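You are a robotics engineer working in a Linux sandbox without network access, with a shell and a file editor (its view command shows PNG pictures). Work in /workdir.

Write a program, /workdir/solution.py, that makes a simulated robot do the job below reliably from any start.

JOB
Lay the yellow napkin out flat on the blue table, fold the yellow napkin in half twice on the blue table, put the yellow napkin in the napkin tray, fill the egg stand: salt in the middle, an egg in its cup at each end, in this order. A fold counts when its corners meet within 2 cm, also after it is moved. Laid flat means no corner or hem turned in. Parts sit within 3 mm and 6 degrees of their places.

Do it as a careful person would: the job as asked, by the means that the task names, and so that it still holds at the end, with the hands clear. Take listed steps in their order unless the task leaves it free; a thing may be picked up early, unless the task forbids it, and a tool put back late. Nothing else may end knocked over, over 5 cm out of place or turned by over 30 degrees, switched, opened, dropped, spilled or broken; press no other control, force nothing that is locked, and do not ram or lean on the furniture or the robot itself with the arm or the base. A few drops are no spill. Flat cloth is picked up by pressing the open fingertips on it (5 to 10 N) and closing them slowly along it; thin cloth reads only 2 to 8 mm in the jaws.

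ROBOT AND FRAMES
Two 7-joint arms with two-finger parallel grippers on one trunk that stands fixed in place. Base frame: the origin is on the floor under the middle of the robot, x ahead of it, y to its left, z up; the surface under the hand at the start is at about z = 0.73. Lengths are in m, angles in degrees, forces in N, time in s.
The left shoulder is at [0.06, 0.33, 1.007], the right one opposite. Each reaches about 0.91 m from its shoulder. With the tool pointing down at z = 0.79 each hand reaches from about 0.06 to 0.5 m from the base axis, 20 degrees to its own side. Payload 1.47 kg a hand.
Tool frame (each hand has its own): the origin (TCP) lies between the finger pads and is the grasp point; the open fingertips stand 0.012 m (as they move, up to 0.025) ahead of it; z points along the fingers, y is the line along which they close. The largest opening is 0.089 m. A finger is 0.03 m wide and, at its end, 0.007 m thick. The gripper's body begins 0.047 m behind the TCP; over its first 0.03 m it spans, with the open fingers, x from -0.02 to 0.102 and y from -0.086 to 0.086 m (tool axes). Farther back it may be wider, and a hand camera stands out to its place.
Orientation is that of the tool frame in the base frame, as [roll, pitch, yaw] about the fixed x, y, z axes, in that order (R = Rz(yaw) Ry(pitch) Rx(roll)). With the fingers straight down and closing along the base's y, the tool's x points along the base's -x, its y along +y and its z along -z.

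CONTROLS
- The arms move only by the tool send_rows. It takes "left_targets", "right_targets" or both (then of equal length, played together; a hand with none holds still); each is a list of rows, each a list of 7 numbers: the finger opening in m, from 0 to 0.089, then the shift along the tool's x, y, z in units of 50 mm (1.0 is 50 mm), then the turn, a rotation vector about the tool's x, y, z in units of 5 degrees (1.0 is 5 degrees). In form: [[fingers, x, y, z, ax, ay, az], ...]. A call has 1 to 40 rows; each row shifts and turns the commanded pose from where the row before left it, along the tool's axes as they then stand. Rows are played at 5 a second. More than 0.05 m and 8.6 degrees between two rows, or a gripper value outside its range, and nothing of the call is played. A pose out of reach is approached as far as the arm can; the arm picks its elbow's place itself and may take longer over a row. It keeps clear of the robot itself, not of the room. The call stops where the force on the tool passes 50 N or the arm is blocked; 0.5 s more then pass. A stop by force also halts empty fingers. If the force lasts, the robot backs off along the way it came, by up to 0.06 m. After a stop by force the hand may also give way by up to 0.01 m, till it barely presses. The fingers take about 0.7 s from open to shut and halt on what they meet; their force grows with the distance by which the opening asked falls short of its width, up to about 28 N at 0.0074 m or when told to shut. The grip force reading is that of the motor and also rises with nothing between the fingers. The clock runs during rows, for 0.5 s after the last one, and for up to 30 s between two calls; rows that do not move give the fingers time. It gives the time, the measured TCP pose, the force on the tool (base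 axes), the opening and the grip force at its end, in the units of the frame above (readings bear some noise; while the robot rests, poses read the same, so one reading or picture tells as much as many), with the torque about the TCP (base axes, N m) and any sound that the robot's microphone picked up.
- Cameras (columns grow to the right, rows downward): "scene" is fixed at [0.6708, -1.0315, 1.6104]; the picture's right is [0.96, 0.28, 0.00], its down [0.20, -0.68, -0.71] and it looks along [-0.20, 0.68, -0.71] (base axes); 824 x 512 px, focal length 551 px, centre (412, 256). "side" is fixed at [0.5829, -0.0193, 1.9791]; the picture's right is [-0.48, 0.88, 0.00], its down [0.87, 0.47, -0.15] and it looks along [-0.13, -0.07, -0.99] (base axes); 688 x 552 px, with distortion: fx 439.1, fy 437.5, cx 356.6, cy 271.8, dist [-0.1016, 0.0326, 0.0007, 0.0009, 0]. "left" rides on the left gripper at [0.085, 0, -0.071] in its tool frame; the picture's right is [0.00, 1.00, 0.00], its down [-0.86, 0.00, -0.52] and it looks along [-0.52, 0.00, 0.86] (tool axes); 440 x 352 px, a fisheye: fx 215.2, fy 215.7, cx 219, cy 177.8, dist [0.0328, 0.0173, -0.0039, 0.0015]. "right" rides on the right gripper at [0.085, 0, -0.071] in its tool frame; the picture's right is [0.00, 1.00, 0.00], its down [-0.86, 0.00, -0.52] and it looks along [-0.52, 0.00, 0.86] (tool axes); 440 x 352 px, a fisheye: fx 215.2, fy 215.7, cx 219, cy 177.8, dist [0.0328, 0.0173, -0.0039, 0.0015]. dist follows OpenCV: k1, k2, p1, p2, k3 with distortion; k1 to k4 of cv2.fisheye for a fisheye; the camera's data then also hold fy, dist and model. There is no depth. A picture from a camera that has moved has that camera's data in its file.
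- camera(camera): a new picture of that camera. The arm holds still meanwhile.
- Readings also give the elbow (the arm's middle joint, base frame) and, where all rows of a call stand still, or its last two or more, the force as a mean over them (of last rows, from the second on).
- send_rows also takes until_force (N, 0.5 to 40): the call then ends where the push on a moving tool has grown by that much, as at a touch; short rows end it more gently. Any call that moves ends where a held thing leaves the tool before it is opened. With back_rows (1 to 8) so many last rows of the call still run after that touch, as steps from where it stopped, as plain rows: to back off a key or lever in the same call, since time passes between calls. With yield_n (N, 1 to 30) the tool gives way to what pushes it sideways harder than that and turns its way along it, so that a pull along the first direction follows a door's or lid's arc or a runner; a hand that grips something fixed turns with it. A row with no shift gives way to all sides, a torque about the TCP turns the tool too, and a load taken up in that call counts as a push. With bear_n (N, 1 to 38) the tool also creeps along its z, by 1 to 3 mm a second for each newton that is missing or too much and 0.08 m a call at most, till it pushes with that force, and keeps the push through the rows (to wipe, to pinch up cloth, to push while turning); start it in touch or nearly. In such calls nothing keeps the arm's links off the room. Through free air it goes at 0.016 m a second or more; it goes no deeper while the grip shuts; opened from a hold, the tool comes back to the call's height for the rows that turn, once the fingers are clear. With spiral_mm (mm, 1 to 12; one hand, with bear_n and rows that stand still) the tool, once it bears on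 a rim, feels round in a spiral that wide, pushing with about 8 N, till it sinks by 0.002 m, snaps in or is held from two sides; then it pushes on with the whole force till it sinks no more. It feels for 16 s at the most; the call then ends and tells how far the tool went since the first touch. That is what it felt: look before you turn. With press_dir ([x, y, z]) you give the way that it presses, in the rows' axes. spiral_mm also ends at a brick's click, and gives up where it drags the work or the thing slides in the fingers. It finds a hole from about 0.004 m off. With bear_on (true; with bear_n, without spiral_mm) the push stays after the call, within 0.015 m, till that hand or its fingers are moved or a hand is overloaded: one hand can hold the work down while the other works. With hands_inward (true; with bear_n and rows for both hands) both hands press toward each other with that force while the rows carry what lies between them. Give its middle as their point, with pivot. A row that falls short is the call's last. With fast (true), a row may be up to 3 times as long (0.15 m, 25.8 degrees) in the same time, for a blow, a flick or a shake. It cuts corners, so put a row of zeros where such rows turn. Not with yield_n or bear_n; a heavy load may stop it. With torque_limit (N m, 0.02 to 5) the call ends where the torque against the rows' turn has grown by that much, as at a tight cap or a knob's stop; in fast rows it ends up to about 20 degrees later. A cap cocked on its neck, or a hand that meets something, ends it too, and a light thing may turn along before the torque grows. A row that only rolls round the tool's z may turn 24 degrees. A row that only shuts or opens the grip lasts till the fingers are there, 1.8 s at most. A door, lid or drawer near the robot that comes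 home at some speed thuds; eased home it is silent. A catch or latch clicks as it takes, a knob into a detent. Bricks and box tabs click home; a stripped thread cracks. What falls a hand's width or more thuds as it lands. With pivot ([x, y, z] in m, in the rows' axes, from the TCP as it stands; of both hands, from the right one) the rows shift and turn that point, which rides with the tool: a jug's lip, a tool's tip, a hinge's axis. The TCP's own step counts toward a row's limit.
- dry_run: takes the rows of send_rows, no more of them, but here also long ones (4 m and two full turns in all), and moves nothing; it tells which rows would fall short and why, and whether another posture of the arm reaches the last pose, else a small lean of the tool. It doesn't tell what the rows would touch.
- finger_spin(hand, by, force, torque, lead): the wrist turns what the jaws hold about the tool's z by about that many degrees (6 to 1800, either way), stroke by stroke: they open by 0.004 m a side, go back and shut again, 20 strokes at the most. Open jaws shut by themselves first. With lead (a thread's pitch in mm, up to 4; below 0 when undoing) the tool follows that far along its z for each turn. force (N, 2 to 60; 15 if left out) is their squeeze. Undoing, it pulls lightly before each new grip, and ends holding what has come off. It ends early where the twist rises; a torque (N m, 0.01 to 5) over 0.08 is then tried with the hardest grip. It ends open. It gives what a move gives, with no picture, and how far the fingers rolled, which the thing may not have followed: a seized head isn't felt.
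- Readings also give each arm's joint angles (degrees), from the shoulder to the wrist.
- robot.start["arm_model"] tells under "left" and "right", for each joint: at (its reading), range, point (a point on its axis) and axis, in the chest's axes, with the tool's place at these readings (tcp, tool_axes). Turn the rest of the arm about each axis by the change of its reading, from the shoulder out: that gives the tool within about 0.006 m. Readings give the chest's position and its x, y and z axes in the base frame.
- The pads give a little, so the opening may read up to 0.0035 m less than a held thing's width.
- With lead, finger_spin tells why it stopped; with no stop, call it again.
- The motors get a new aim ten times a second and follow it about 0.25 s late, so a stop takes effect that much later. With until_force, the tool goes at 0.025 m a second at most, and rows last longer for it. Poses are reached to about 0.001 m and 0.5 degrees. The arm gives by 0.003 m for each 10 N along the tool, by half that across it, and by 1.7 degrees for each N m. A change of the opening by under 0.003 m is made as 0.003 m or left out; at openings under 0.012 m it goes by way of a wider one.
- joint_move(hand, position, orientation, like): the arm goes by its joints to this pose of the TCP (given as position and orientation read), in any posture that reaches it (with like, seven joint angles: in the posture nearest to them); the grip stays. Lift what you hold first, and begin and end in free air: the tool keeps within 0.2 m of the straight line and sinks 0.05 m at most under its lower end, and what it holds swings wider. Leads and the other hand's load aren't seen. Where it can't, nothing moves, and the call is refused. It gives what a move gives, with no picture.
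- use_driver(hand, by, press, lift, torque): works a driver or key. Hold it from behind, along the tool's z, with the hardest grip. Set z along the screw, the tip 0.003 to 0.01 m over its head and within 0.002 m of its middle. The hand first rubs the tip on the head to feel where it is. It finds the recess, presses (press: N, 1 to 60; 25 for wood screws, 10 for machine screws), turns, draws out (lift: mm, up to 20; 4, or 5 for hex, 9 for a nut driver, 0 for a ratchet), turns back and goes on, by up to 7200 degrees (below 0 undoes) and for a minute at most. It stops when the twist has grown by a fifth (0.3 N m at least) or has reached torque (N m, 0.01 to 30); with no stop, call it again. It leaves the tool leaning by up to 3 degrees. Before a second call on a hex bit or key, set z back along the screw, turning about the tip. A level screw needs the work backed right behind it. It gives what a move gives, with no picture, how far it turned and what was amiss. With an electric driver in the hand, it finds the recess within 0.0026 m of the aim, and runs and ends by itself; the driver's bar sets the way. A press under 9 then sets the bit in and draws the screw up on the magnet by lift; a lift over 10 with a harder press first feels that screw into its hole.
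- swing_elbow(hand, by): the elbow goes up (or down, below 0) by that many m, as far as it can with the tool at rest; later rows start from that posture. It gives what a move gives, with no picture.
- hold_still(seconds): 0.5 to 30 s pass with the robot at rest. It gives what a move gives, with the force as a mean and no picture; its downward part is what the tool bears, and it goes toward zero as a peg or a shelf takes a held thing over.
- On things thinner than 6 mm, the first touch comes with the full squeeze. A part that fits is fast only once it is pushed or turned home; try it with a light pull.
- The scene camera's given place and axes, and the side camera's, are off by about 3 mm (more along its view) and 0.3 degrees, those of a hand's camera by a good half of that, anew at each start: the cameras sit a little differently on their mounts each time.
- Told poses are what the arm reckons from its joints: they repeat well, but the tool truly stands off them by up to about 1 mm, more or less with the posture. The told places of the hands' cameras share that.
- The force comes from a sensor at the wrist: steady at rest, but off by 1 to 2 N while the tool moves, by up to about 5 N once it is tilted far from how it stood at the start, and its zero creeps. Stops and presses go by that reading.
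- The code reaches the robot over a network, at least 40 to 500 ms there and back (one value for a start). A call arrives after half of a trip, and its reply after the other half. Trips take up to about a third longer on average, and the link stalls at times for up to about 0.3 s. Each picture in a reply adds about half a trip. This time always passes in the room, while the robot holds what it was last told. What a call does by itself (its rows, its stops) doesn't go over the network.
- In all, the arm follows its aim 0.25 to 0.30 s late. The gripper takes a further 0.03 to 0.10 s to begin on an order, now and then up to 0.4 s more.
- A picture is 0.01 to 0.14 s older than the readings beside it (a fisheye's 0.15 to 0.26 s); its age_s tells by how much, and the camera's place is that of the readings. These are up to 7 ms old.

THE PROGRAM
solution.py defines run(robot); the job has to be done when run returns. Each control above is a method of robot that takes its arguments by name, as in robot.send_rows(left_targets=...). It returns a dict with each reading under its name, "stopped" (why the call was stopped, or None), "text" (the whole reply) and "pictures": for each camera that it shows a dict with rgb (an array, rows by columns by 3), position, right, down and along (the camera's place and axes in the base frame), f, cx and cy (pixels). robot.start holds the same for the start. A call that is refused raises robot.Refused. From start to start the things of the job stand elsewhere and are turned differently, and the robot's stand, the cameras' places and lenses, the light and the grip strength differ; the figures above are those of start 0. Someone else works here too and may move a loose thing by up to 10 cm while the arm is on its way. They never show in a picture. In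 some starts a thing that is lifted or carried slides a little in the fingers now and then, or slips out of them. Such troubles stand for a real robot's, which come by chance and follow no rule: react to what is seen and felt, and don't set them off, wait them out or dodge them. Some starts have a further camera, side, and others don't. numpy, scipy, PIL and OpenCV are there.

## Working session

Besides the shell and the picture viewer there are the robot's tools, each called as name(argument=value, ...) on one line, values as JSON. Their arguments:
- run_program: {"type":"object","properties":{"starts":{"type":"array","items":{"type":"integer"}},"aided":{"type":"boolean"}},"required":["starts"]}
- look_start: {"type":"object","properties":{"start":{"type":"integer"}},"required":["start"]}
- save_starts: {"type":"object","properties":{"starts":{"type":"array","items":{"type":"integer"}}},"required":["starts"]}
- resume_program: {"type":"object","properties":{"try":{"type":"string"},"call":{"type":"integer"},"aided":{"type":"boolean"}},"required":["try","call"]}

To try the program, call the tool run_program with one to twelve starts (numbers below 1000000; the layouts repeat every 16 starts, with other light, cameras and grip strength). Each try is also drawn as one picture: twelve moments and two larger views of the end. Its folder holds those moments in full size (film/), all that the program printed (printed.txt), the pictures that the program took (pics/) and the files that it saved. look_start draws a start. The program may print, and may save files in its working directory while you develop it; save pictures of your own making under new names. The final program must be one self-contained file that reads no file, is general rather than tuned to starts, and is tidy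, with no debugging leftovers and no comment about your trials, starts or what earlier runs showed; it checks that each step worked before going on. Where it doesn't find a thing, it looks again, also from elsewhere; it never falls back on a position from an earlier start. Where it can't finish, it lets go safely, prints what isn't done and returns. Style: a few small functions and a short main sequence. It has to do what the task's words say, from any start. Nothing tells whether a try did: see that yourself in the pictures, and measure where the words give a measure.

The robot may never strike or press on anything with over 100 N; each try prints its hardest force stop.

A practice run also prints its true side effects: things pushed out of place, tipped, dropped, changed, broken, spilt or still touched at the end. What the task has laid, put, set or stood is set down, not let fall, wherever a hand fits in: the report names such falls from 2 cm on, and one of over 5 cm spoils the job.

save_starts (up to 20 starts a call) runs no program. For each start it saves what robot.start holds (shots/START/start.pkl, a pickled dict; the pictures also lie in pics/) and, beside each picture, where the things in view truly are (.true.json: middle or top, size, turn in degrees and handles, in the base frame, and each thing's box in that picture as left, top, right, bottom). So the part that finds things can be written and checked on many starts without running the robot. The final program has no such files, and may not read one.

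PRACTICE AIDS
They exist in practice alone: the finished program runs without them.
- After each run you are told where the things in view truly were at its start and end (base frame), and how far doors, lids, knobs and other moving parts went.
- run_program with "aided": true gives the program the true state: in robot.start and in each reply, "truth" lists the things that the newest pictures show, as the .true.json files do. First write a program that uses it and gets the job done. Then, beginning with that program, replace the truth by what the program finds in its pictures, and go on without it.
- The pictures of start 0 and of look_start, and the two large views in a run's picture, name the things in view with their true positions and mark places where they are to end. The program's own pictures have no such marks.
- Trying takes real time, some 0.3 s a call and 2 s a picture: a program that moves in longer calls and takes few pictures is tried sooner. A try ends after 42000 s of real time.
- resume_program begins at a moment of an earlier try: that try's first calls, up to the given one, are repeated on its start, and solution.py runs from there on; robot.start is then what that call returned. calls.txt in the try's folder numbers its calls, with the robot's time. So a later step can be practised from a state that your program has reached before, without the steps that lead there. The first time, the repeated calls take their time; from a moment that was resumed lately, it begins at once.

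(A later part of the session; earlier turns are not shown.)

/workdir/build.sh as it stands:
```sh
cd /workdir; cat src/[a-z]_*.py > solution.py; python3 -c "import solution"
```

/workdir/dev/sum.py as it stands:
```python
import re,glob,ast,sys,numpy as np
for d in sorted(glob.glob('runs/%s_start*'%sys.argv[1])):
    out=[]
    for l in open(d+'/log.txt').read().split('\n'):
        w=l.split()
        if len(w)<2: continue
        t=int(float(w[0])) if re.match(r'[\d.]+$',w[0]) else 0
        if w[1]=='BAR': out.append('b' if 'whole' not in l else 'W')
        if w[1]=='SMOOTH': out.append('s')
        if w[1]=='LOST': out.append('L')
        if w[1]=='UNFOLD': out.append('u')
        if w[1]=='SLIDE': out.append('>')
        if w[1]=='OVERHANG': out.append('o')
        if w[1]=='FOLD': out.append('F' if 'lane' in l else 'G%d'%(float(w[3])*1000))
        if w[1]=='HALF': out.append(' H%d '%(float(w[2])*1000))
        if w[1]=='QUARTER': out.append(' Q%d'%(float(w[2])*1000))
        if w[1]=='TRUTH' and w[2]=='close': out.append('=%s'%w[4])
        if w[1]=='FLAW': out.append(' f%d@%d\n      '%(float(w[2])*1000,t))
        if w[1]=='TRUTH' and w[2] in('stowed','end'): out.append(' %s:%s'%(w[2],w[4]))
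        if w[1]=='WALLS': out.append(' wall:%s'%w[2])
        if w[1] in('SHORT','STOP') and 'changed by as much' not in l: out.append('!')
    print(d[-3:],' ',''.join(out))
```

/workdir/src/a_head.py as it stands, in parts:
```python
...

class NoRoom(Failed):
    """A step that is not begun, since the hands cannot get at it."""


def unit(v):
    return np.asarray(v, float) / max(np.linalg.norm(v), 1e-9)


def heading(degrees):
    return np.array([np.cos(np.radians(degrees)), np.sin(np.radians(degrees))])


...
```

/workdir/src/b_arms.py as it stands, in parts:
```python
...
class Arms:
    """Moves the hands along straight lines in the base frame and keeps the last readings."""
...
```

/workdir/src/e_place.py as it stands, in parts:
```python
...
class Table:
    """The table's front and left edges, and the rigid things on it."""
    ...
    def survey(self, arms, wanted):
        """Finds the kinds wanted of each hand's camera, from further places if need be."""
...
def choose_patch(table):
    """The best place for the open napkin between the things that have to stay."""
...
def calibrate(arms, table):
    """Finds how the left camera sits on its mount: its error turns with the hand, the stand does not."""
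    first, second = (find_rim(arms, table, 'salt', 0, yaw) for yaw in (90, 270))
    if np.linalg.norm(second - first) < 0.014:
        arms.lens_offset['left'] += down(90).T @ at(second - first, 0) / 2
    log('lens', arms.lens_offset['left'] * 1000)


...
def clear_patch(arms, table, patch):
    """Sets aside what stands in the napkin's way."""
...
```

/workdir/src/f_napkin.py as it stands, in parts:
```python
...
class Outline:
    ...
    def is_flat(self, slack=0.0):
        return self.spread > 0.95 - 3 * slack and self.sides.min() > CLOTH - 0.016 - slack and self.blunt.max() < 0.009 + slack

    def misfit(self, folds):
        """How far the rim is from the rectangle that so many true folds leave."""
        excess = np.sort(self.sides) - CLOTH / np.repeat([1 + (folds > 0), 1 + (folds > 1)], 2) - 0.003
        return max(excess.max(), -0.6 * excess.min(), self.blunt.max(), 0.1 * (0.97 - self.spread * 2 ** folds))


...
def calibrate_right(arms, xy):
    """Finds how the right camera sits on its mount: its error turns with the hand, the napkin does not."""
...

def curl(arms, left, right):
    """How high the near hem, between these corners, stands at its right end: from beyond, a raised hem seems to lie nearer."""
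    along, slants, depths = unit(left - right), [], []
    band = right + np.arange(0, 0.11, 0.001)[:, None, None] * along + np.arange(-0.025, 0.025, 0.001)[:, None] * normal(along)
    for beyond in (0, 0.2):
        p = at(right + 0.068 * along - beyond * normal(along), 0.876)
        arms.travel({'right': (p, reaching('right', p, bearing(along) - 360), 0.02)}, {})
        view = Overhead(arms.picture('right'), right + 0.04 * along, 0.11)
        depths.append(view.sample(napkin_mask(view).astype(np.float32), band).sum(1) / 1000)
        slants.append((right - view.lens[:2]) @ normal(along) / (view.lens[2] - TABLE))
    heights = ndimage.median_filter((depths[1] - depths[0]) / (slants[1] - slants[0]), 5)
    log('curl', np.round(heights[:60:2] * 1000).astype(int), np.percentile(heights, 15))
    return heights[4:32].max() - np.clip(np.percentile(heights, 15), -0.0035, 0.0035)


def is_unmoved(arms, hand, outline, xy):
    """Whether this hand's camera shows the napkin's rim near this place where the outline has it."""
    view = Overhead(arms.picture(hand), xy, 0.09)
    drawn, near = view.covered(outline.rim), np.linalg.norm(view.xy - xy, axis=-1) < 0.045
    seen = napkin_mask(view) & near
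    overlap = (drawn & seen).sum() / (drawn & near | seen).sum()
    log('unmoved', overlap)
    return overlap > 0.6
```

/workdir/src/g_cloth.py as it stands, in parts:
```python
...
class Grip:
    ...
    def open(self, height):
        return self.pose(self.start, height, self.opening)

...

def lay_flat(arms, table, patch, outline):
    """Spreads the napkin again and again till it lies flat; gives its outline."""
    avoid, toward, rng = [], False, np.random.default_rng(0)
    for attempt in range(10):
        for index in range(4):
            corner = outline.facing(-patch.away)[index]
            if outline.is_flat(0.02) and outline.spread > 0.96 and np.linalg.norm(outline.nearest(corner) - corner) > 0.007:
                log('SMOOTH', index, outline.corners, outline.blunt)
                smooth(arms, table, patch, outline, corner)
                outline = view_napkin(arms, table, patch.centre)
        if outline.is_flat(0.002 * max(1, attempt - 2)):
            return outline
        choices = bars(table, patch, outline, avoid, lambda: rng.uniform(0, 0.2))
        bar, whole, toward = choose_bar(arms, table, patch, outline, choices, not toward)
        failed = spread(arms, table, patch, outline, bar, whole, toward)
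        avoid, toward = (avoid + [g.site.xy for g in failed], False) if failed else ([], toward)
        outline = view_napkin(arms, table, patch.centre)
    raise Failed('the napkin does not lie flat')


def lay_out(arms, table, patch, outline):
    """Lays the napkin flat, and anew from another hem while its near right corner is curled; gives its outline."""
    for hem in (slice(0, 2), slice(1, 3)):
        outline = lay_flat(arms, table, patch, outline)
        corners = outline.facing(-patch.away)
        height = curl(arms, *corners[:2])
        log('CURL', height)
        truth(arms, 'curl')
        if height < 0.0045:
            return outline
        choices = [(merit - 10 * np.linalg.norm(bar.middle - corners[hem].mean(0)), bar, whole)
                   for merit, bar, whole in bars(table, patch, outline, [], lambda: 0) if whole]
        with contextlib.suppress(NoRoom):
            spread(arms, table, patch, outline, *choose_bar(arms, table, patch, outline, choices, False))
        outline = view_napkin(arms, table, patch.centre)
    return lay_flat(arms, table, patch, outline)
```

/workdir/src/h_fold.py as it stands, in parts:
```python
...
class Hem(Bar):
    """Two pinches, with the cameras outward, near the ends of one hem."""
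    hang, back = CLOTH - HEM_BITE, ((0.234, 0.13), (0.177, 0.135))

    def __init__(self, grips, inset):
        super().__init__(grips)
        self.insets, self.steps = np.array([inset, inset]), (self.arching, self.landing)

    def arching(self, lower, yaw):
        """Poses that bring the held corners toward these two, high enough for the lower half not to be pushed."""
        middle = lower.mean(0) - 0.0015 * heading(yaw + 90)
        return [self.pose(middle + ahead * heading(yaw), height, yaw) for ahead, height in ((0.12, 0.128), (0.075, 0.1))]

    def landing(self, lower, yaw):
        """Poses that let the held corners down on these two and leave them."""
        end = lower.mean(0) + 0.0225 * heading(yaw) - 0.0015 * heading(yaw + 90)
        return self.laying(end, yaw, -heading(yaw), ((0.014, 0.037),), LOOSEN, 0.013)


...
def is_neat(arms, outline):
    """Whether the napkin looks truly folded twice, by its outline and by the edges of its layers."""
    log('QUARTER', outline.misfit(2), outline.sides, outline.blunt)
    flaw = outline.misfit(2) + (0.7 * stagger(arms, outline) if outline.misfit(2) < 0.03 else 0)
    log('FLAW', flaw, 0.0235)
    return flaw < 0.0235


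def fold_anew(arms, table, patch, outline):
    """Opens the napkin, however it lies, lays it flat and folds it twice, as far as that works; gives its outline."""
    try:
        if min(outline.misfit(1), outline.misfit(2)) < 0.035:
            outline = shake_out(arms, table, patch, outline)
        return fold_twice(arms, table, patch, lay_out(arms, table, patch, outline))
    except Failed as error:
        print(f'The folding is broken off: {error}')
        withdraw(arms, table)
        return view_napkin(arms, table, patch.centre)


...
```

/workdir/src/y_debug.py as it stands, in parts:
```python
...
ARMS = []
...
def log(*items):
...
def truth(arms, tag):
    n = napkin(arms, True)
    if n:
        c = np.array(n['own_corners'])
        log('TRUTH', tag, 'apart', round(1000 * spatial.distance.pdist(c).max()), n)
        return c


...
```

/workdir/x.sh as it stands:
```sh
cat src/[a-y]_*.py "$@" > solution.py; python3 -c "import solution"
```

```bash
cd /workdir; python3 - <<'E'
def sub(f,a,b):
    s=open('src/'+f).read(); assert s.count(a)==1,(f,a,s.count(a)); open('src/'+f,'w').write(s.replace(a,b))
def cut(f,a,b):
    s=open('src/'+f).read(); i=s.index(a); j=s.index(b,i) if b else len(s); open('src/'+f,'w').write(s[:i]+s[j:])
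cut('f_napkin.py','def curl(','def is_unmoved(')
cut('g_cloth.py','\n\ndef lay_out(',None)
cut('a_head.py','class NoRoom','def unit')
for f in ('g_cloth.py','h_fold.py'):
    s=open('src/'+f).read().replace('NoRoom','Failed').replace('lay_out(','lay_flat('); open('src/'+f,'w').write(s)
sub('h_fold.py','((0.12, 0.128), (0.075, 0.1))','((0.14, 0.128), (0.095, 0.1))')
sub('h_fold.py','0.0225 * heading(yaw)','0.024 * heading(yaw)')
sub('h_fold.py','((0.014, 0.037),)','((0.031, 0.037),)')
sub('h_fold.py','((0.234, 0.13), (0.177, 0.135))','((0.234, 0.13), (0.185, 0.135))')
E
tail -4 src/g_cloth.py; sed -n 17,26p src/a_head.py
python3 - <<'E'
import re,glob,collections,numpy as np
T=collections.defaultdict(list)
for b in ('048','054','058','059','060'):
    for d in glob.glob('/workdir/runs/%s_start*'%b):
        try: L=open(d+'/log.txt').read().split('\n')
        except: continue
        f=[float(l.split()[0]) for l in L if ('FOLD out' in l and 'lane' in l) or ' CYCLE ' in l or ' CURL ' in l]
        s=[float(l.split()[0]) for l in L if ' BAR ' in l]
        if s: T[int(d.split('start')[1])%16].append((int(s[0]),int(f[0]) if f else 999))
for k in sorted(T): print(k,T[k])
E
cat > exp/e61.py <<'E'


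def run(robot):
    global view_napkin
    arms = Arms(robot)
    ARMS.append(arms)
    plain = view_napkin

    class Late(Exception):
        pass

    def capped(arms, *a):
        outline = plain(arms, *a)
        if arms.state['time'] > 430 or arms.state['time'] > 290 and min(outline.misfit(1), outline.misfit(2)) > 0.05 and not outline.is_flat(0.02):
            raise Late('late')
        if arms.state['time'] > 335 and min(outline.misfit(1), outline.misfit(2)) > 0.05:
            raise Late('late')
        return outline
    view_napkin = capped
    try:
        table = Table(arms)
        calibrate(arms, table)
        patch = choose_patch(table)
        log('PATCH', patch.centre, patch.yaw, 'front', table.front)
        clear_patch(arms, table, patch)
        calibrate_right(arms, view_napkin(arms, table, patch.centre).middle)
        table.survey(arms, {'right': ['tray']})
        outline = fold_anew(arms, table, patch, view_napkin(arms, table, patch.centre))
        is_neat(arms, outline)
    except Exception:
        import traceback
        log(*traceback.format_exc().split('\n')[-6:])
    view_napkin = plain
    truth(arms, 'end')
E
sh build.sh; W=150 G='FOLD|Failed|File|FLAW|STOW|Error' python3 dev/t_flow.py 3
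```

```text
        failed = spread(arms, table, patch, outline, bar, whole, toward)
        avoid, toward = (avoid + [g.site.xy for g in failed], False) if failed else ([], toward)
        outline = view_napkin(arms, table, patch.centre)
    raise Failed('the napkin does not lie flat')
UP = np.array([0.0, 0.0, 1.0])


class Failed(Exception):
    """A step that cannot be finished."""


def unit(v):
    return np.asarray(v, float) / max(np.linalg.norm(v), 1e-9)

0 [(103, 325), (88, 415), (105, 257), (80, 309), (87, 258)]
1 [(65, 224), (61, 168), (60, 177)]
2 [(93, 250), (94, 254), (78, 191), (89, 224)]
3 [(100, 243), (88, 157), (114, 237), (85, 228), (95, 160)]
4 [(82, 299), (89, 287), (93, 329)]
5 [(89, 206), (81, 249), (84, 182), (75, 185)]
6 [(105, 217), (127, 265), (107, 212), (112, 241)]
7 [(87, 298), (87, 333)]
8 [(63, 174), (55, 269), (55, 183)]
9 [(57, 144), (63, 224), (54, 218), (65, 217)]
10 [(41, 209), (40, 461), (40, 246), (27, 176)]
11 [(98, 247), (94, 220), (89, 342)]
12 [(86, 196), (59, 243), (54, 167), (89, 375)]
13 [(159, 277), (124, 475)]
14 [(70, 239), (84, 280), (59, 200), (63, 207)]
15 [(89, 275), (97, 285), (93, 226), (86, 194), (95, 249)]
== layout 3 3.7 s
  36.0 FOLD out 0.040 lane [0.32, -0.18] 0 span 0.294
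  89.4 FOLD out 0.080 {'left': 48, 'right': 55} [0.3, -0.1875] span 0.085
 124.0 FLAW 0.002 0.024
 135.4 STOW tray [0.605, -0.518] -95.000 cost 21.239 yaws -70.084 -50.050 final 44.950
```

```bash
cd /workdir; cp -r src bak/061; sh x.sh exp/e61.py
```

```text
(no output)
```

run_program(starts=[193,194,195,197,198,200,201,202,203,204,206,207], aided=true)

```text
start 193: the program ran to its end; ended at 312 s after 178 calls; force stops 0; side effects: none; picture: runs/061_start193/film.png
truly, at the start (base frame, m): yellow napkin middle [0.66, -0.182, 0.751], its own corners [[0.703, -0.204, 0.731], [0.646, -0.265, 0.731], [0.611, -0.209, 0.768], [0.715, -0.07, 0.731]], 21% lying open; blue table top [0.651, -0.165, 0.73], turned -90.0 degrees; tray top [0.56, -0.497, 0.736], turned -75.0 degrees; egg cup middle [0.543, 0.257, 0.753], turned 40.0 degrees; boiled egg middle [0.379, 0.292, 0.75], turned -137.0 degrees; egg cup middle [0.585, 0.114, 0.753], turned -8.0 degrees; boiled egg middle [0.453, 0.145, 0.762], turned -89.0 degrees; salt shaker middle [0.634, 0.031, 0.76], turned 63.0 degrees; pulp egg holder middle [0.453, 0.182, 0.74], turned -89.0 degrees; egg stand middle [0.665, 0.17, 0.74], turned -90.0 degrees; napkin tray middle [0.56, -0.497, 0.744], turned -75.0 degrees
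truly, at the end (base frame, m): yellow napkin middle [0.509, -0.136, 0.734], its own corners [[0.429, -0.056, 0.744], [0.428, -0.062, 0.741], [0.435, -0.056, 0.732], [0.432, -0.06, 0.732]], 25% lying open; blue table top [0.651, -0.165, 0.73], turned -90.0 degrees; tray top [0.56, -0.497, 0.736], turned -75.0 degrees; egg cup middle [0.543, 0.257, 0.753], turned 40.0 degrees; boiled egg middle [0.379, 0.292, 0.75], turned -137.0 degrees; egg cup middle [0.585, 0.114, 0.753], turned -8.0 degrees; boiled egg middle [0.453, 0.145, 0.762], turned -89.0 degrees; salt shaker middle [0.537, 0.176, 0.76], turned 63.0 degrees; pulp egg holder middle [0.453, 0.182, 0.74], turned -89.0 degrees; napkin tray middle [0.56, -0.497, 0.744], turned -75.0 degrees; egg stand middle [0.665, 0.17, 0.74], turned -90.0 degrees
truly, parts that move: terrace window handle turns from 0 (shut) to 90 (open) degrees: 0 at the start, 0 to 0 on the way, 0 at the end; radio tuning knob turns from 0 (shut) to 270 (open) degrees: 0 at the start, 0 to 0 on the way, 0 at the end; radio volume knob turns from 0 (shut) to 270 (open) degrees: 0 at the start, 0 to 0 on the way, 0 at the end; coaster drawer slides from 0 (shut) to 328 (open) mm: 0 at the start, 0 to 0 on the way, 0 at the end

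start 194: the program ran to its end; ended at 349 s after 204 calls; force stops 0; side effects: none; picture: runs/061_start194/film.png
truly, at the start (base frame, m): yellow napkin middle [0.553, -0.116, 0.75], its own corners [[0.618, -0.109, 0.731], [0.605, -0.201, 0.731], [0.535, -0.185, 0.731], [0.562, -0.022, 0.731]], 18% lying open; blue table top [0.601, -0.115, 0.73], turned -90.0 degrees; tray top [0.604, -0.388, 0.736], turned -91.0 degrees; egg cup middle [0.508, 0.334, 0.753], turned 92.0 degrees; boiled egg middle [0.319, 0.29, 0.758], turned 144.0 degrees; egg cup middle [0.511, 0.165, 0.753], turned 174.0 degrees; boiled egg middle [0.382, -0.007, 0.758], turned -58.0 degrees; salt shaker middle [0.348, 0.071, 0.76], turned -87.0 degrees; pulp egg holder middle [0.4, 0.22, 0.74], turned -90.0 degrees; egg stand middle [0.615, 0.22, 0.74], turned -90.0 degrees; napkin tray middle [0.604, -0.388, 0.744], turned -91.0 degrees
truly, at the end (base frame, m): yellow napkin middle [0.449, -0.067, 0.734], its own corners [[0.371, 0.017, 0.732], [0.385, 0.001, 0.735], [0.379, 0.016, 0.731], [0.372, 0.008, 0.731]], 26% lying open; blue table top [0.601, -0.115, 0.73], turned -90.0 degrees; tray top [0.604, -0.388, 0.736], turned -91.0 degrees; egg cup middle [0.508, 0.334, 0.753], turned 92.0 degrees; boiled egg middle [0.319, 0.29, 0.758], turned 144.0 degrees; egg cup middle [0.511, 0.165, 0.753], turned 174.0 degrees; boiled egg middle [0.4, 0.181, 0.762], turned -58.0 degrees; salt shaker middle [0.49, 0.246, 0.76], turned -87.0 degrees; pulp egg holder middle [0.4, 0.219, 0.74], turned -90.0 degrees; napkin tray middle [0.604, -0.388, 0.744], turned -91.0 degrees; egg stand middle [0.615, 0.22, 0.74], turned -90.0 degrees
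truly, parts that move: terrace window handle turns from 0 (shut) to 90 (open) degrees: 0 at the start, 0 to 0 on the way, 0 at the end; radio tuning knob turns from 0 (shut) to 270 (open) degrees: 0 at the start, 0 to 0 on the way, 0 at the end; radio volume knob turns from 0 (shut) to 270 (open) degrees: 0 at the start, 0 to 0 on the way, 0 at the end; coaster drawer slides from 0 (shut) to 328 (open) mm: 0 at the start, 0 to 0 on the way, 0 at the end

start 195: the program ran to its end; ended at 329 s after 201 calls; force stops 0; side effects: none; picture: runs/061_start195/film.png
truly, at the start (base frame, m): yellow napkin middle [0.527, -0.235, 0.749], its own corners [[0.6, -0.24, 0.731], [0.586, -0.324, 0.734], [0.511, -0.295, 0.731], [0.529, -0.136, 0.731]], 23% lying open; blue table top [0.601, -0.215, 0.73], turned -90.0 degrees; tray top [0.605, -0.518, 0.736], turned -95.0 degrees; egg cup middle [0.522, 0.104, 0.753], turned -3.0 degrees; boiled egg middle [0.345, 0.152, 0.758], turned 54.0 degrees; egg cup middle [0.594, -0.033, 0.753], turned 9.0 degrees; boiled egg middle [0.422, -0.063, 0.758], turned -116.0 degrees; salt shaker middle [0.435, 0.258, 0.76], turned 151.0 degrees; pulp egg holder middle [0.4, 0.12, 0.74], turned -90.0 degrees; egg stand middle [0.615, 0.12, 0.74], turned -90.0 degrees
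truly, at the end (base frame, m): yellow napkin middle [0.442, -0.197, 0.735], its own corners [[0.379, -0.098, 0.739], [0.35, -0.152, 0.731], [0.392, -0.107, 0.743], [0.362, -0.117, 0.731]], 28% lying open; blue table top [0.601, -0.215, 0.73], turned -90.0 degrees; tray top [0.605, -0.518, 0.736], turned -95.0 degrees; egg cup middle [0.522, 0.104, 0.753], turned -3.0 degrees; boiled egg middle [0.345, 0.152, 0.758], turned 54.0 degrees; egg cup middle [0.518, 0.19, 0.753], turned 24.0 degrees; boiled egg middle [0.4, 0.084, 0.762], turned -117.0 degrees; salt shaker middle [0.435, 0.258, 0.76], turned 151.0 degrees; pulp egg holder middle [0.4, 0.12, 0.74], turned -90.0 degrees; napkin tray middle [0.605, -0.518, 0.744], turned -95.0 degrees; egg stand middle [0.615, 0.12, 0.74], turned -90.0 degrees
truly, parts that move: radio tuning knob turns from 0 (shut) to 270 (open) degrees: 0 at the start, 0 to 0 on the way, 0 at the end; terrace window handle turns from 0 (shut) to 90 (open) degrees: 0 at the start, 0 to 0 on the way, 0 at the end; radio volume knob turns from 0 (shut) to 270 (open) degrees: 0 at the start, 0 to 0 on the way, 0 at the end; coaster drawer slides from 0 (shut) to 328 (open) mm: 0 at the start, 0 to 0 on the way, 0 at the end

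start 197: the program ran to its end; ended at 347 s after 173 calls; force stops 0; side effects: none; picture: runs/061_start197/film.png
truly, at the start (base frame, m): yellow napkin middle [0.441, -0.096, 0.751], its own corners [[0.516, -0.093, 0.731], [0.486, -0.185, 0.731], [0.426, -0.164, 0.731], [0.433, 0.032, 0.731]], 21% lying open; blue table top [0.551, -0.115, 0.73], turned -90.0 degrees; tray top [0.452, -0.366, 0.736], turned -117.0 degrees; egg cup middle [0.427, 0.334, 0.753], turned -97.0 degrees; boiled egg middle [0.326, 0.326, 0.758], turned 25.0 degrees; egg cup middle [0.352, 0.103, 0.753], turned 173.0 degrees; boiled egg middle [0.328, 0.242, 0.75], turned -71.0 degrees; salt shaker middle [0.49, 0.053, 0.76], turned 147.0 degrees; pulp egg holder middle [0.419, 0.221, 0.74], turned -97.0 degrees; egg stand middle [0.565, 0.22, 0.74], turned -90.0 degrees; napkin tray middle [0.452, -0.366, 0.744], turned -117.0 degrees; radio tuning knob middle [0.599, 0.631, 0.956], turned to 0.0 degrees (shut 0.0, open 270.0); radio volume knob middle [0.599, 0.678, 0.956], turned to 0.0 degrees (shut 0.0, open 270.0)
truly, at the end (base frame, m): yellow napkin middle [0.404, -0.036, 0.734], its own corners [[0.326, 0.041, 0.745], [0.323, 0.039, 0.732], [0.318, 0.03, 0.731], [0.332, 0.045, 0.731]], 25% lying open; blue table top [0.551, -0.115, 0.73], turned -90.0 degrees; tray top [0.452, -0.366, 0.736], turned -117.0 degrees; egg cup middle [0.427, 0.334, 0.753], turned -97.0 degrees; boiled egg middle [0.326, 0.326, 0.758], turned 25.0 degrees; egg cup middle [0.663, 0.197, 0.753], turned -146.0 degrees; boiled egg middle [0.328, 0.242, 0.75], turned -71.0 degrees; salt shaker middle [0.664, 0.288, 0.76], turned 147.0 degrees; pulp egg holder middle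 [0.419, 0.221, 0.74], turned -97.0 degrees; napkin tray middle [0.452, -0.366, 0.744], turned -117.0 degrees; egg stand middle [0.565, 0.22, 0.74], turned -90.0 degrees; radio tuning knob middle [0.599, 0.631, 0.956], turned to 0.0 degrees (shut 0.0, open 270.0)
truly, parts that move: radio tuning knob turns from 0 (shut) to 270 (open) degrees: 0 at the start, 0 to 0 on the way, 0 at the end; radio volume knob turns from 0 (shut) to 270 (open) degrees: 0 at the start, 0 to 0 on the way, 0 at the end; terrace window handle turns from 0 (shut) to 90 (open) degrees: 0 at the start, 0 to 0 on the way, 0 at the end; coaster drawer slides from 0 (shut) to 328 (open) mm: 0 at the start, 0 to 0 on the way, 0 at the end

start 198: the program ran to its end; ended at 410 s after 237 calls; force stops 0; side effects: none; picture: runs/061_start198/film.png
truly, at the start (base frame, m): yellow napkin middle [0.556, -0.181, 0.75], its own corners [[0.624, -0.173, 0.731], [0.601, -0.263, 0.732], [0.532, -0.254, 0.731], [0.546, -0.066, 0.731]], 20% lying open; blue table top [0.651, -0.165, 0.73], turned -90.0 degrees; tray top [0.561, -0.405, 0.736], turned -103.0 degrees; egg cup middle [0.574, 0.233, 0.753], turned 139.0 degrees; boiled egg middle [0.41, 0.282, 0.758], turned 96.0 degrees; egg cup middle [0.478, -0.049, 0.753], turned -149.0 degrees; boiled egg middle [0.414, 0.047, 0.758], turned 69.0 degrees; salt shaker middle [0.477, 0.06, 0.76], turned 47.0 degrees; pulp egg holder middle [0.45, 0.17, 0.74], turned -90.0 degrees; napkin tray middle [0.561, -0.405, 0.744], turned -103.0 degrees; egg stand middle [0.665, 0.17, 0.74], turned -90.0 degrees
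truly, at the end (base frame, m): yellow napkin middle [0.505, -0.085, 0.734], its own corners [[0.43, -0.005, 0.731], [0.427, -0.018, 0.734], [0.438, 0.0, 0.739], [0.434, -0.006, 0.731]], 25% lying open; blue table top [0.651, -0.165, 0.73], turned -90.0 degrees; tray top [0.561, -0.405, 0.736], turned -103.0 degrees; egg cup middle [0.574, 0.233, 0.753], turned 139.0 degrees; boiled egg middle [0.41, 0.282, 0.758], turned 96.0 degrees; egg cup middle [0.508, 0.287, 0.753], turned 165.0 degrees; boiled egg middle [0.453, 0.13, 0.762], turned -7.0 degrees; salt shaker middle [0.549, 0.157, 0.76], turned 32.0 degrees; pulp egg holder middle [0.451, 0.168, 0.74], turned -89.0 degrees; napkin tray middle [0.561, -0.405, 0.744], turned -103.0 degrees; egg stand middle [0.665, 0.17, 0.74], turned -90.0 degrees
truly, parts that move: terrace window handle turns from 0 (shut) to 90 (open) degrees: 0 at the start, 0 to 0 on the way, 0 at the end; radio tuning knob turns from 0 (shut) to 270 (open) degrees: 0 at the start, 0 to 0 on the way, 0 at the end; radio volume knob turns from 0 (shut) to 270 (open) degrees: 0 at the start, 0 to 0 on the way, 0 at the end; coaster drawer slides from 0 (shut) to 328 (open) mm: 0 at the start, 0 to 0 on the way, 0 at the end

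start 200: the program ran to its end; ended at 375 s after 200 calls; force stops 0; side effects: none; picture: runs/061_start200/film.png
truly, at the start (base frame, m): yellow napkin middle [0.485, -0.098, 0.751], its own corners [[0.549, -0.125, 0.731], [0.49, -0.2, 0.731], [0.411, -0.128, 0.733], [0.476, 0.02, 0.731]], 19% lying open; blue table top [0.551, -0.065, 0.73], turned -90.0 degrees; tray top [0.56, -0.363, 0.736], turned -90.0 degrees; egg cup middle [0.475, 0.34, 0.753], turned 97.0 degrees; boiled egg middle [0.402, 0.391, 0.758], turned -10.0 degrees; egg cup middle [0.381, 0.051, 0.753], turned 180.0 degrees; boiled egg middle [0.289, 0.247, 0.758], turned -165.0 degrees; salt shaker middle [0.434, 0.254, 0.76], turned -173.0 degrees; pulp egg holder middle [0.35, 0.27, 0.74], turned -90.0 degrees; egg stand middle [0.565, 0.27, 0.74], turned -90.0 degrees
truly, at the end (base frame, m): yellow napkin middle [0.399, -0.043, 0.735], its own corners [[0.334, 0.04, 0.736], [0.321, 0.025, 0.745], [0.339, 0.043, 0.741], [0.326, 0.035, 0.733]], 26% lying open; blue table top [0.551, -0.065, 0.73], turned -90.0 degrees; tray top [0.56, -0.363, 0.736], turned -90.0 degrees; egg cup middle [0.475, 0.34, 0.753], turned 97.0 degrees; boiled egg middle [0.402, 0.391, 0.758], turned -10.0 degrees; egg cup middle [0.662, 0.218, 0.753], turned 179.0 degrees; boiled egg middle [0.289, 0.247, 0.758], turned -165.0 degrees; salt shaker middle [0.434, 0.254, 0.76], turned -173.0 degrees; pulp egg holder middle [0.35, 0.27, 0.74], turned -90.0 degrees; egg stand middle [0.565, 0.271, 0.74], turned -90.0 degrees; napkin tray middle [0.56, -0.363, 0.744], turned -90.0 degrees
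truly, parts that move: terrace window handle turns from 0 (shut) to 90 (open) degrees: 0 at the start, 0 to 0 on the way, 0 at the end; radio tuning knob turns from 0 (shut) to 270 (open) degrees: 0 at the start, 0 to 0 on the way, 0 at the end; radio volume knob turns from 0 (shut) to 270 (open) degrees: 0 at the start, 0 to 0 on the way, 0 at the end; coaster drawer slides from 0 (shut) to 328 (open) mm: 0 at the start, 0 to 0 on the way, 0 at the end

start 201: the program ran to its end; ended at 320 s after 189 calls; force stops 0; side effects: none; picture: runs/061_start201/film.png
truly, at the start (base frame, m): yellow napkin middle [0.486, -0.138, 0.75], its own corners [[0.554, -0.137, 0.731], [0.532, -0.216, 0.733], [0.44, -0.202, 0.731], [0.505, -0.026, 0.731]], 22% lying open; blue table top [0.601, -0.115, 0.73], turned -90.0 degrees; tray top [0.574, -0.366, 0.736], turned -89.0 degrees; egg cup middle [0.488, 0.297, 0.753], turned 72.0 degrees; boiled egg middle [0.393, 0.354, 0.758], turned -148.0 degrees; egg cup middle [0.494, 0.21, 0.753], turned -99.0 degrees; boiled egg middle [0.383, 0.188, 0.762], turned -90.0 degrees; salt shaker middle [0.476, 0.026, 0.76], turned 126.0 degrees; egg stand middle [0.615, 0.22, 0.74], turned -90.0 degrees; radio tuning knob middle [0.649, 0.631, 0.956], turned to 0.0 degrees (shut 0.0, open 270.0); pulp egg holder middle [0.383, 0.225, 0.74], turned -90.0 degrees; radio volume knob middle [0.649, 0.678, 0.956], turned to 0.0 degrees (shut 0.0, open 270.0); coaster drawer middle [0.51, 0.675, 0.775], slid to 0.0 (shut 0.0, open 0.328); napkin tray middle [0.574, -0.366, 0.744], turned -89.0 degrees; radio middle [0.7, 0.73, 0.996], turned -90.0 degrees
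truly, at the end (base frame, m): yellow napkin middle [0.458, -0.057, 0.734], its own corners [[0.383, 0.023, 0.742], [0.38, 0.017, 0.737], [0.382, 0.025, 0.731], [0.378, 0.02, 0.731]], 26% lying open; blue table top [0.601, -0.115, 0.73], turned -90.0 degrees; tray top [0.574, -0.366, 0.736], turned -89.0 degrees; egg cup middle [0.488, 0.297, 0.753], turned 72.0 degrees; boiled egg middle [0.393, 0.354, 0.758], turned -148.0 degrees; egg cup middle [0.494, 0.21, 0.753], turned -99.0 degrees; boiled egg middle [0.383, 0.188, 0.762], turned -90.0 degrees; salt shaker middle [0.542, 0.337, 0.76], turned 65.0 degrees; pulp egg holder middle [0.383, 0.225, 0.74], turned -90.0 degrees; napkin tray middle [0.574, -0.366, 0.744], turned -89.0 degrees; egg stand middle [0.615, 0.22, 0.74], turned -90.0 degrees
truly, parts that move: radio tuning knob turns from 0 (shut) to 270 (open) degrees: 0 at the start, 0 to 0 on the way, 0 at the end; radio volume knob turns from 0 (shut) to 270 (open) degrees: 0 at the start, 0 to 0 on the way, 0 at the end; coaster drawer slides from 0 (shut) to 328 (open) mm: 0 at the start, 0 to 0 on the way, 0 at the end; terrace window handle turns from 0 (shut) to 90 (open) degrees: 0 at the start, 0 to 0 on the way, 0 at the end

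start 202: the program ran to its end; ended at 352 s after 221 calls; force stops 0; side effects: none; picture: runs/061_start202/film.png
truly, at the start (base frame, m): yellow napkin middle [0.613, -0.121, 0.754], its own corners [[0.644, -0.15, 0.731], [0.582, -0.214, 0.731], [0.576, -0.161, 0.757], [0.643, 0.006, 0.732]], 17% lying open; blue table top [0.651, -0.165, 0.73], turned -90.0 degrees; tray top [0.63, -0.507, 0.736], turned -95.0 degrees; egg cup middle [0.584, 0.235, 0.753], turned -3.0 degrees; boiled egg middle [0.5, 0.274, 0.758], turned -174.0 degrees; egg cup middle [0.589, 0.133, 0.753], turned 89.0 degrees; boiled egg middle [0.442, 0.044, 0.762], turned -106.0 degrees; salt shaker middle [0.464, 0.184, 0.76], turned -172.0 degrees; pulp egg holder middle [0.453, 0.08, 0.74], turned -106.0 degrees; egg stand middle [0.665, 0.17, 0.74], turned -90.0 degrees
truly, at the end (base frame, m): yellow napkin middle [0.516, -0.178, 0.734], its own corners [[0.442, -0.098, 0.733], [0.448, -0.095, 0.733], [0.439, -0.095, 0.744], [0.442, -0.094, 0.732]], 26% lying open; blue table top [0.651, -0.165, 0.73], turned -90.0 degrees; tray top [0.632, -0.51, 0.736], turned -95.0 degrees; egg cup middle [0.584, 0.235, 0.753], turned -3.0 degrees; boiled egg middle [0.5, 0.274, 0.758], turned -174.0 degrees; egg cup middle [0.589, 0.133, 0.753], turned 89.0 degrees; boiled egg middle [0.442, 0.044, 0.762], turned -106.0 degrees; salt shaker middle [0.464, 0.184, 0.76], turned -172.0 degrees; pulp egg holder middle [0.453, 0.08, 0.74], turned -106.0 degrees; napkin tray middle [0.632, -0.51, 0.744], turned -95.0 degrees; egg stand middle [0.665, 0.17, 0.74], turned -90.0 degrees
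truly, parts that move: terrace window handle turns from 0 (shut) to 90 (open) degrees: 0 at the start, 0 to 0 on the way, 0 at the end; radio tuning knob turns from 0 (shut) to 270 (open) degrees: 0 at the start, 0 to 0 on the way, 0 at the end; radio volume knob turns from 0 (shut) to 270 (open) degrees: 0 at the start, 0 to 0 on the way, 0 at the end; coaster drawer slides from 0 (shut) to 328 (open) mm: 0 at the start, 0 to 0 on the way, 0 at the end

start 203: the program ran to its end; ended at 293 s after 157 calls; force stops 0; side effects: none; picture: runs/061_start203/film.png
truly, at the start (base frame, m): yellow napkin middle [0.586, -0.098, 0.75], its own corners [[0.643, -0.094, 0.731], [0.609, -0.175, 0.731], [0.544, -0.145, 0.731], [0.567, 0.007, 0.731]], 20% lying open; blue table top [0.651, -0.065, 0.73], turned -90.0 degrees; tray top [0.579, -0.403, 0.736], turned -88.0 degrees; egg cup middle [0.463, 0.395, 0.753], turned 86.0 degrees; boiled egg middle [0.392, 0.281, 0.758], turned 25.0 degrees; egg cup middle [0.656, 0.126, 0.753], turned -5.0 degrees; boiled egg middle [0.475, 0.134, 0.758], turned -78.0 degrees; salt shaker middle [0.571, 0.206, 0.76], turned -23.0 degrees; pulp egg holder middle [0.45, 0.27, 0.74], turned -90.0 degrees; egg stand middle [0.665, 0.27, 0.74], turned -90.0 degrees; napkin tray middle [0.579, -0.403, 0.744], turned -88.0 degrees
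truly, at the end (base frame, m): yellow napkin middle [0.582, -0.076, 0.732], its own corners [[0.407, 0.075, 0.731], [0.451, -0.25, 0.741], [0.662, -0.227, 0.737], [0.685, 0.096, 0.735]], 84% lying open; blue table top [0.651, -0.065, 0.73], turned -90.0 degrees; tray top [0.579, -0.403, 0.736], turned -88.0 degrees; egg cup middle [0.463, 0.395, 0.753], turned 86.0 degrees; boiled egg middle [0.392, 0.281, 0.758], turned 25.0 degrees; egg cup middle [0.568, 0.29, 0.753], turned 26.0 degrees; boiled egg middle [0.45, 0.234, 0.762], turned -79.0 degrees; salt shaker middle [0.571, 0.206, 0.76], turned -23.0 degrees; pulp egg holder middle [0.45, 0.27, 0.74], turned -90.0 degrees; egg stand middle [0.665, 0.27, 0.74], turned -90.0 degrees
truly, parts that move: terrace window handle turns from 0 (shut) to 90 (open) degrees: 0 at the start, 0 to 0 on the way, 0 at the end; radio tuning knob turns from 0 (shut) to 270 (open) degrees: 0 at the start, 0 to 0 on the way, 0 at the end; radio volume knob turns from 0 (shut) to 270 (open) degrees: 0 at the start, 0 to 0 on the way, 0 at the end; coaster drawer slides from 0 (shut) to 328 (open) mm: 0 at the start, 0 to 0 on the way, 0 at the end

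start 204: the program ran to its end; ended at 263 s after 160 calls; force stops 0; side effects: none; picture: runs/061_start204/film.png
truly, at the start (base frame, m): yellow napkin middle [0.696, -0.058, 0.748], its own corners [[0.765, -0.05, 0.731], [0.751, -0.138, 0.738], [0.677, -0.128, 0.738], [0.694, 0.047, 0.731]], 20% lying open; blue table top [0.701, -0.065, 0.73], turned -90.0 degrees; tray top [0.678, -0.331, 0.736], turned -109.0 degrees; egg cup middle [0.597, 0.397, 0.753], turned 177.0 degrees; boiled egg middle [0.516, 0.381, 0.758], turned -133.0 degrees; egg cup middle [0.755, 0.12, 0.753], turned 128.0 degrees; boiled egg middle [0.442, 0.225, 0.758], turned -25.0 degrees; salt shaker middle [0.603, 0.241, 0.76], turned 26.0 degrees; pulp egg holder middle [0.5, 0.27, 0.74], turned -90.0 degrees; napkin tray middle [0.678, -0.331, 0.744], turned -109.0 degrees
truly, at the end (base frame, m): yellow napkin middle [0.557, -0.03, 0.736], its own corners [[0.623, -0.029, 0.733], [0.488, 0.065, 0.741], [0.48, 0.073, 0.731], [0.431, -0.015, 0.731]], 31% lying open; blue table top [0.701, -0.065, 0.73], turned -90.0 degrees; tray top [0.678, -0.331, 0.736], turned -109.0 degrees; egg cup middle [0.597, 0.397, 0.753], turned 177.0 degrees; boiled egg middle [0.516, 0.381, 0.758], turned -133.0 degrees; egg cup middle [0.616, 0.318, 0.753], turned 98.0 degrees; boiled egg middle [0.442, 0.225, 0.758], turned -25.0 degrees; salt shaker middle [0.603, 0.241, 0.76], turned 26.0 degrees; pulp egg holder middle [0.5, 0.27, 0.74], turned -90.0 degrees
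truly, parts that move: terrace window handle turns from 0 (shut) to 90 (open) degrees: 0 at the start, 0 to 0 on the way, 0 at the end; radio tuning knob turns from 0 (shut) to 270 (open) degrees: 0 at the start, 0 to 0 on the way, 0 at the end; radio volume knob turns from 0 (shut) to 270 (open) degrees: 0 at the start, 0 to 0 on the way, 0 at the end; coaster drawer slides from 0 (shut) to 328 (open) mm: 0 at the start, 0 to 0 on the way, 0 at the end

start 206: the program ran to its end; ended at 282 s after 165 calls; force stops 0; side effects: none; picture: runs/061_start206/film.png
truly, at the start (base frame, m): yellow napkin middle [0.603, -0.031, 0.75], its own corners [[0.679, -0.026, 0.731], [0.649, -0.123, 0.732], [0.597, -0.094, 0.731], [0.6, 0.095, 0.736]], 23% lying open; blue table top [0.651, -0.065, 0.73], turned -90.0 degrees; tray top [0.648, -0.396, 0.736], turned -66.0 degrees; egg cup middle [0.545, 0.346, 0.753], turned 40.0 degrees; boiled egg middle [0.435, 0.302, 0.762], turned -79.0 degrees; egg cup middle [0.546, 0.266, 0.753], turned 180.0 degrees; boiled egg middle [0.449, 0.229, 0.762], turned -79.0 degrees; salt shaker middle [0.412, 0.096, 0.76], turned 104.0 degrees; pulp egg holder middle [0.442, 0.266, 0.74], turned -79.0 degrees; egg stand middle [0.665, 0.27, 0.74], turned -90.0 degrees
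truly, at the end (base frame, m): yellow napkin middle [0.512, -0.027, 0.734], its own corners [[0.429, 0.052, 0.737], [0.437, 0.052, 0.731], [0.436, 0.05, 0.731], [0.427, 0.045, 0.739]], 25% lying open; blue table top [0.651, -0.065, 0.73], turned -90.0 degrees; tray top [0.648, -0.396, 0.736], turned -66.0 degrees; egg cup middle [0.545, 0.346, 0.753], turned 40.0 degrees; boiled egg middle [0.435, 0.302, 0.762], turned -79.0 degrees; egg cup middle [0.546, 0.266, 0.753], turned 180.0 degrees; boiled egg middle [0.449, 0.229, 0.762], turned -79.0 degrees; salt shaker middle [0.438, 0.391, 0.76], turned 60.0 degrees; pulp egg holder middle [0.442, 0.266, 0.74], turned -79.0 degrees; napkin tray middle [0.648, -0.396, 0.744], turned -66.0 degrees; egg stand middle [0.665, 0.27, 0.74], turned -90.0 degrees
truly, parts that move: terrace window handle turns from 0 (shut) to 90 (open) degrees: 0 at the start, 0 to 0 on the way, 0 at the end; radio tuning knob turns from 0 (shut) to 270 (open) degrees: 0 at the start, 0 to 0 on the way, 0 at the end; radio volume knob turns from 0 (shut) to 270 (open) degrees: 0 at the start, 0 to 0 on the way, 0 at the end; coaster drawer slides from 0 (shut) to 328 (open) mm: 0 at the start, 0 to 0 on the way, 0 at the end

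start 207: the program ran to its end; ended at 342 s after 195 calls; force stops 0; side effects: none; picture: runs/061_start207/film.png
truly, at the start (base frame, m): yellow napkin middle [0.637, -0.146, 0.753], its own corners [[0.696, -0.152, 0.731], [0.639, -0.251, 0.731], [0.569, -0.185, 0.731], [0.654, -0.028, 0.731]], 17% lying open; tray top [0.654, -0.475, 0.736], turned -124.0 degrees; egg cup middle [0.565, 0.18, 0.753], turned -57.0 degrees; boiled egg middle [0.456, 0.262, 0.758], turned 104.0 degrees; egg cup middle [0.595, 0.029, 0.753], turned -93.0 degrees; boiled egg middle [0.465, 0.129, 0.762], turned -76.0 degrees; salt shaker middle [0.451, -0.056, 0.76], turned -99.0 degrees; pulp egg holder middle [0.456, 0.165, 0.74], turned -76.0 degrees; egg stand middle [0.665, 0.17, 0.74], turned -90.0 degrees
truly, at the end (base frame, m): yellow napkin middle [0.492, -0.107, 0.734], its own corners [[0.419, -0.022, 0.74], [0.412, -0.023, 0.733], [0.419, -0.027, 0.731], [0.432, -0.021, 0.731]], 26% lying open; blue table top [0.651, -0.165, 0.73], turned -90.0 degrees; tray top [0.654, -0.475, 0.736], turned -124.0 degrees; egg cup middle [0.565, 0.18, 0.753], turned -57.0 degrees; boiled egg middle [0.456, 0.262, 0.758], turned 104.0 degrees; egg cup middle [0.567, 0.273, 0.753], turned -106.0 degrees; boiled egg middle [0.465, 0.129, 0.762], turned -76.0 degrees; salt shaker middle [0.517, 0.232, 0.76], turned -45.0 degrees; pulp egg holder middle [0.456, 0.165, 0.74], turned -76.0 degrees; napkin tray middle [0.654, -0.475, 0.744], turned -124.0 degrees; egg stand middle [0.665, 0.17, 0.74], turned -90.0 degrees
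truly, parts that move: terrace window handle turns from 0 (shut) to 90 (open) degrees: 0 at the start, 0 to 0 on the way, 0 at the end; radio tuning knob turns from 0 (shut) to 270 (open) degrees: 0 at the start, 0 to 0 on the way, 0 at the end; radio volume knob turns from 0 (shut) to 270 (open) degrees: 0 at the start, 0 to 0 on the way, 0 at the end; coaster drawer slides from 0 (shut) to 328 (open) mm: 0 at the start, 0 to 0 on the way, 0 at the end
```

```bash
cd /workdir; sh build.sh; python3 dev/sum.py 061 | grep -v "^ *end" | cut -c1-200; python3 dev/f1e.py 061; python3 dev/f2e.py 061; python3 dev/chain3.py 061
```

```text
193   bbWsF H6 >oG80 Q8=13 f15@311
194   bbWs>F H9 >oG80 Q11=21 f17@347
195   bb!Ws>F H12 >oG80 Q26=63 f37@328
197   !bWF H6 >oG80 Q10=21 f16@345
198   bbbsssbs>F H13 >oG80 Q11=22 f22@408
200   bbssWsF H9 >oG80 Q17=26 f33@373
201   bbWs>F H9 >oG80 Q8=12 f16@319
202   bbWbWss>F H8 >oG80 Q7=14 f11@351
203   bubbWbWW end:418
204   bbWF H9 >oG80 Q32 f32@262
206   bbWF H11 >oG80 Q5=15 f7@281
207   bWssF H5 >oG80 Q7=20 f14@340
per side (L|R): held-corner z before; lower z at look; seen-true lower(along); tips-lower(look); lower drag(along,lat); held-tips; top-lower (along,lat,z top,z low); after slide top-lower
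061 193 0 |   0  12  10 ;  -3  22 ;  -2   1 -23 ;   1  -2   8   9 ;   3  -0 |  11   0   9 ;  -3  20 ;  -0   1 -18 ;   2  -1  12   9 ;   3  -0
061 194 0 |   7   4   0 ;  -0  24 ;  -0   1 -28 ;  -4  -5  11   0 ;  -3  -5 |   0   0   3 ;   0  24 ;  -6  -1 -18 ;  12   8   1   3 ;  13   8
061 195 0 |   0   0   0 ;   2  25 ;  -0   1 -21 ;   4   6   1   0 ;   5   7 |   0   5   0 ;  -2  22 ;  -5  -2 -14 ;  13  -7   8   1 ;  13  -6
061 197 0 |   0   0   0 ;   0  24 ;  -2   1 -30 ;  -5 -16   0   0 ;  -5 -13 |   0   0   0 ;   2  26 ;   0   0 -25 ;   1  -3   9   0 ;   1  -2
061 198 0 |   0   1   9 ;  -1  23 ;  -3   4 -20 ;   6   2   4   7 ;   8   5 |   0   8   0 ;   1  25 ;  -7  -2 -16 ;  17   8   3   0 ;  16   9
061 200 0 |   0   0   0 ;  -1  23 ;   0   0 -22 ;   1  -6   1   0 ;   2  -7 |   0   9   0 ;   0  25 ;  -2  -1 -19 ;   8   7  20   0 ;  15   6
061 201 0 |   3   0   0 ;   2  25 ;   0   0 -21 ;   4  -2   4   0 ;   3  -2 |   0   3   9 ;  -3  20 ;  -2  -1 -16 ;   7  -4   1   9 ;   6  -4
061 202 0 |   0   0   8 ;  -1  23 ;   0   0 -14 ;   9   1   6   6 ;   8   1 |   1  15   0 ;   1  25 ;  -1  -2 -21 ;   6  -3   7   0 ;   7  -3
061 204 0 |   9   4   4 ;  -5  19 ;   1  -0 -22 ;  -4  -7  18   6 ;  -2  -4 |   2   0  12 ;  -4  21 ;  -8  -0 -18 ;  11  -2   7  13 ;   9  -0
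061 206 0 |   0   0   7 ;  -3  21 ; -10   0 -27 ;   4   2   2   3 ;   4   2 |   5   4   4 ;  -6  18 ;   0   0 -20 ;  -2  -0   2   2 ;  -3   2
061 207 0 |   0   2   0 ;  -1  23 ;   0   0 -17 ;   6  -9   1   0 ;   7  -9 |   7  13   6 ;  -2  22 ;   0   0 -15 ;   7  -1  20   8 ;   7   0
median    |   0   0   0 ;  -1  23 ;  -0   0 -22 ;   4  -2   4   0 ;   3  -2 |   0   4   3 ;  -2  22 ;  -2  -1 -18 ;   7  -1   7   2 ;   7  -0
sd        |   3   3   4 ;   2   2 ;   3   1   5 ;   4   6   5   3 ;   4   6 |   4   5   4 ;   2   2 ;   3   1   3 ;   5   5   7   5 ;   6   5
FR-NR (x,y,z) at: before | shut | hung | look | released || NL-FL y: before, hung, look, released || seen y - NL y, NR-tip y at look; final
061 193 0   -2   1  -1|  -1   3   1|  -1   2   3|  -1   3   1|   1   6   3 ||   -2  -2   9   4   4 ||   -7  -6   13 0.083
061 194 0   -9  13  -2| -12  15  14|  -2  15  18| -11  15  14| -14  16  -3 ||    4   4  -3   9   8 ||    6 -15   21 0.079
061 195 0   16  16 -14|  20   4  -1|  11   7 -20|  12  10 -16|  30  10  12 ||   -5  -5  36  53  54 ||  -17 -19   63 0.088
061 197 0    5   2 -14|  -6  -4  -4|  -8  -4   2|  -6  -3  -4|  -3  -2 -13 ||    4   4  -4  14  15 ||   -6  -4   21 0.085
061 198 0    4  18 -20|  -2   3   1|  -1   4   4|  -2   3   2|   3  13  -3 ||   -7  -7  -8   4   6 ||  -11 -18   22 0.086
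061 200 0    1  14 -19|  -1   8   5|   1   7   5|  -1   7   5|  13  15  -9 ||   -1  -1  -1   7   8 ||  -18 -18   26 0.085
061 201 0    2   9  -5|   2   4   1|   3   4   0|   2   4   2|   3   6   5 ||   -4  -4  12   5   5 ||   -2  -8   12 0.084
061 202 0   16   5 -13|   2  -1  -2|  -1  -2  -2|   1  -1  -2|   3   1 -12 ||   -8  -8 -13   2   3 ||   -9   0   14 0.080
061 204 0   12  16 -11|  10   4  -4| -35-147-157|  85 -86 -88| 135 -94  -8 ||    1   1  94  88  88 ||    8  -8  193 0.086
061 206 0    1  -4 -16|   0  -7  -7|  -5  -8  -4|  -1  -7  -6|  -2  -7   2 ||   -5  -5  -9   1   2 ||   -8   0   15 0.083
061 207 0    1   9 -18|  -9  -4  -4|  -9  -4   4|  -8  -3  -3|  -7  -1  -7 ||   -7  -7  -5   5   6 ||  -13  -1   20 0.088
061 201 0 z   3   0   0   3 | R  -6  -4 | rel. to FL: NL   4   5   0 NR   2  -3   6 FR   5   3  11 |  12 FL-FR misfit   8 flaw  16
061 193 0 z   0  11  12   0 | R  -2  -1 | rel. to FL: NL   3   4   0 NR  -4  -2   9 FR  -3   4  12 |  13 NL-FR misfit   8 flaw  15
061 202 0 z   0   1   0  15 | R  -6  -3 | rel. to FL: NL   6   3   0 NR  -3   3  11 FR   0   4  -1 |  14 NL-NR misfit   7 flaw  11
061 206 0 z   0   5   0   4 | R   2  -0 | rel. to FL: NL   1   2   0 NR  -7   2   6 FR  -9  -5   8 |  15 NL-FR misfit   5 flaw   7
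061 207 0 z   0   7   2  13 | R  -7  -1 | rel. to FL: NL  13   6   0 NR   0   5   9 FR  -7   4   2 |  20 NL-FR misfit   7 flaw  14
061 197 0 z   0   0   0   0 | R  -1  -3 | rel. to FL: NL  14  15   0 NR   8  11  14 FR   5   9   1 |  21 NL-FL misfit  10 flaw  16
061 194 0 z   7   0   4   0 | R -12   8 | rel. to FL: NL   7   8   0 NR  13  -7   4 FR  -1   9   1 |  21 NR-FR misfit  11 flaw  17
061 198 0 z   0   0   1   8 | R -17   8 | rel. to FL: NL   4   6   8 NR  -7 -12   3 FR  -4   1   0 |  22 NL-NR misfit  11 flaw  22
061 200 0 z   0   0   0   9 | R  -8   7 | rel. to FL: NL  13   8   8 NR  -5 -10  12 FR   8   5   3 |  26 NL-NR misfit  17 flaw  33
061 195 0 z   0   0   0   5 | R -13  -7 | rel. to FL: NL  29  54   8 NR  12  35   0 FR  42  45  12 |  63 FL-FR misfit  26 flaw  37
```

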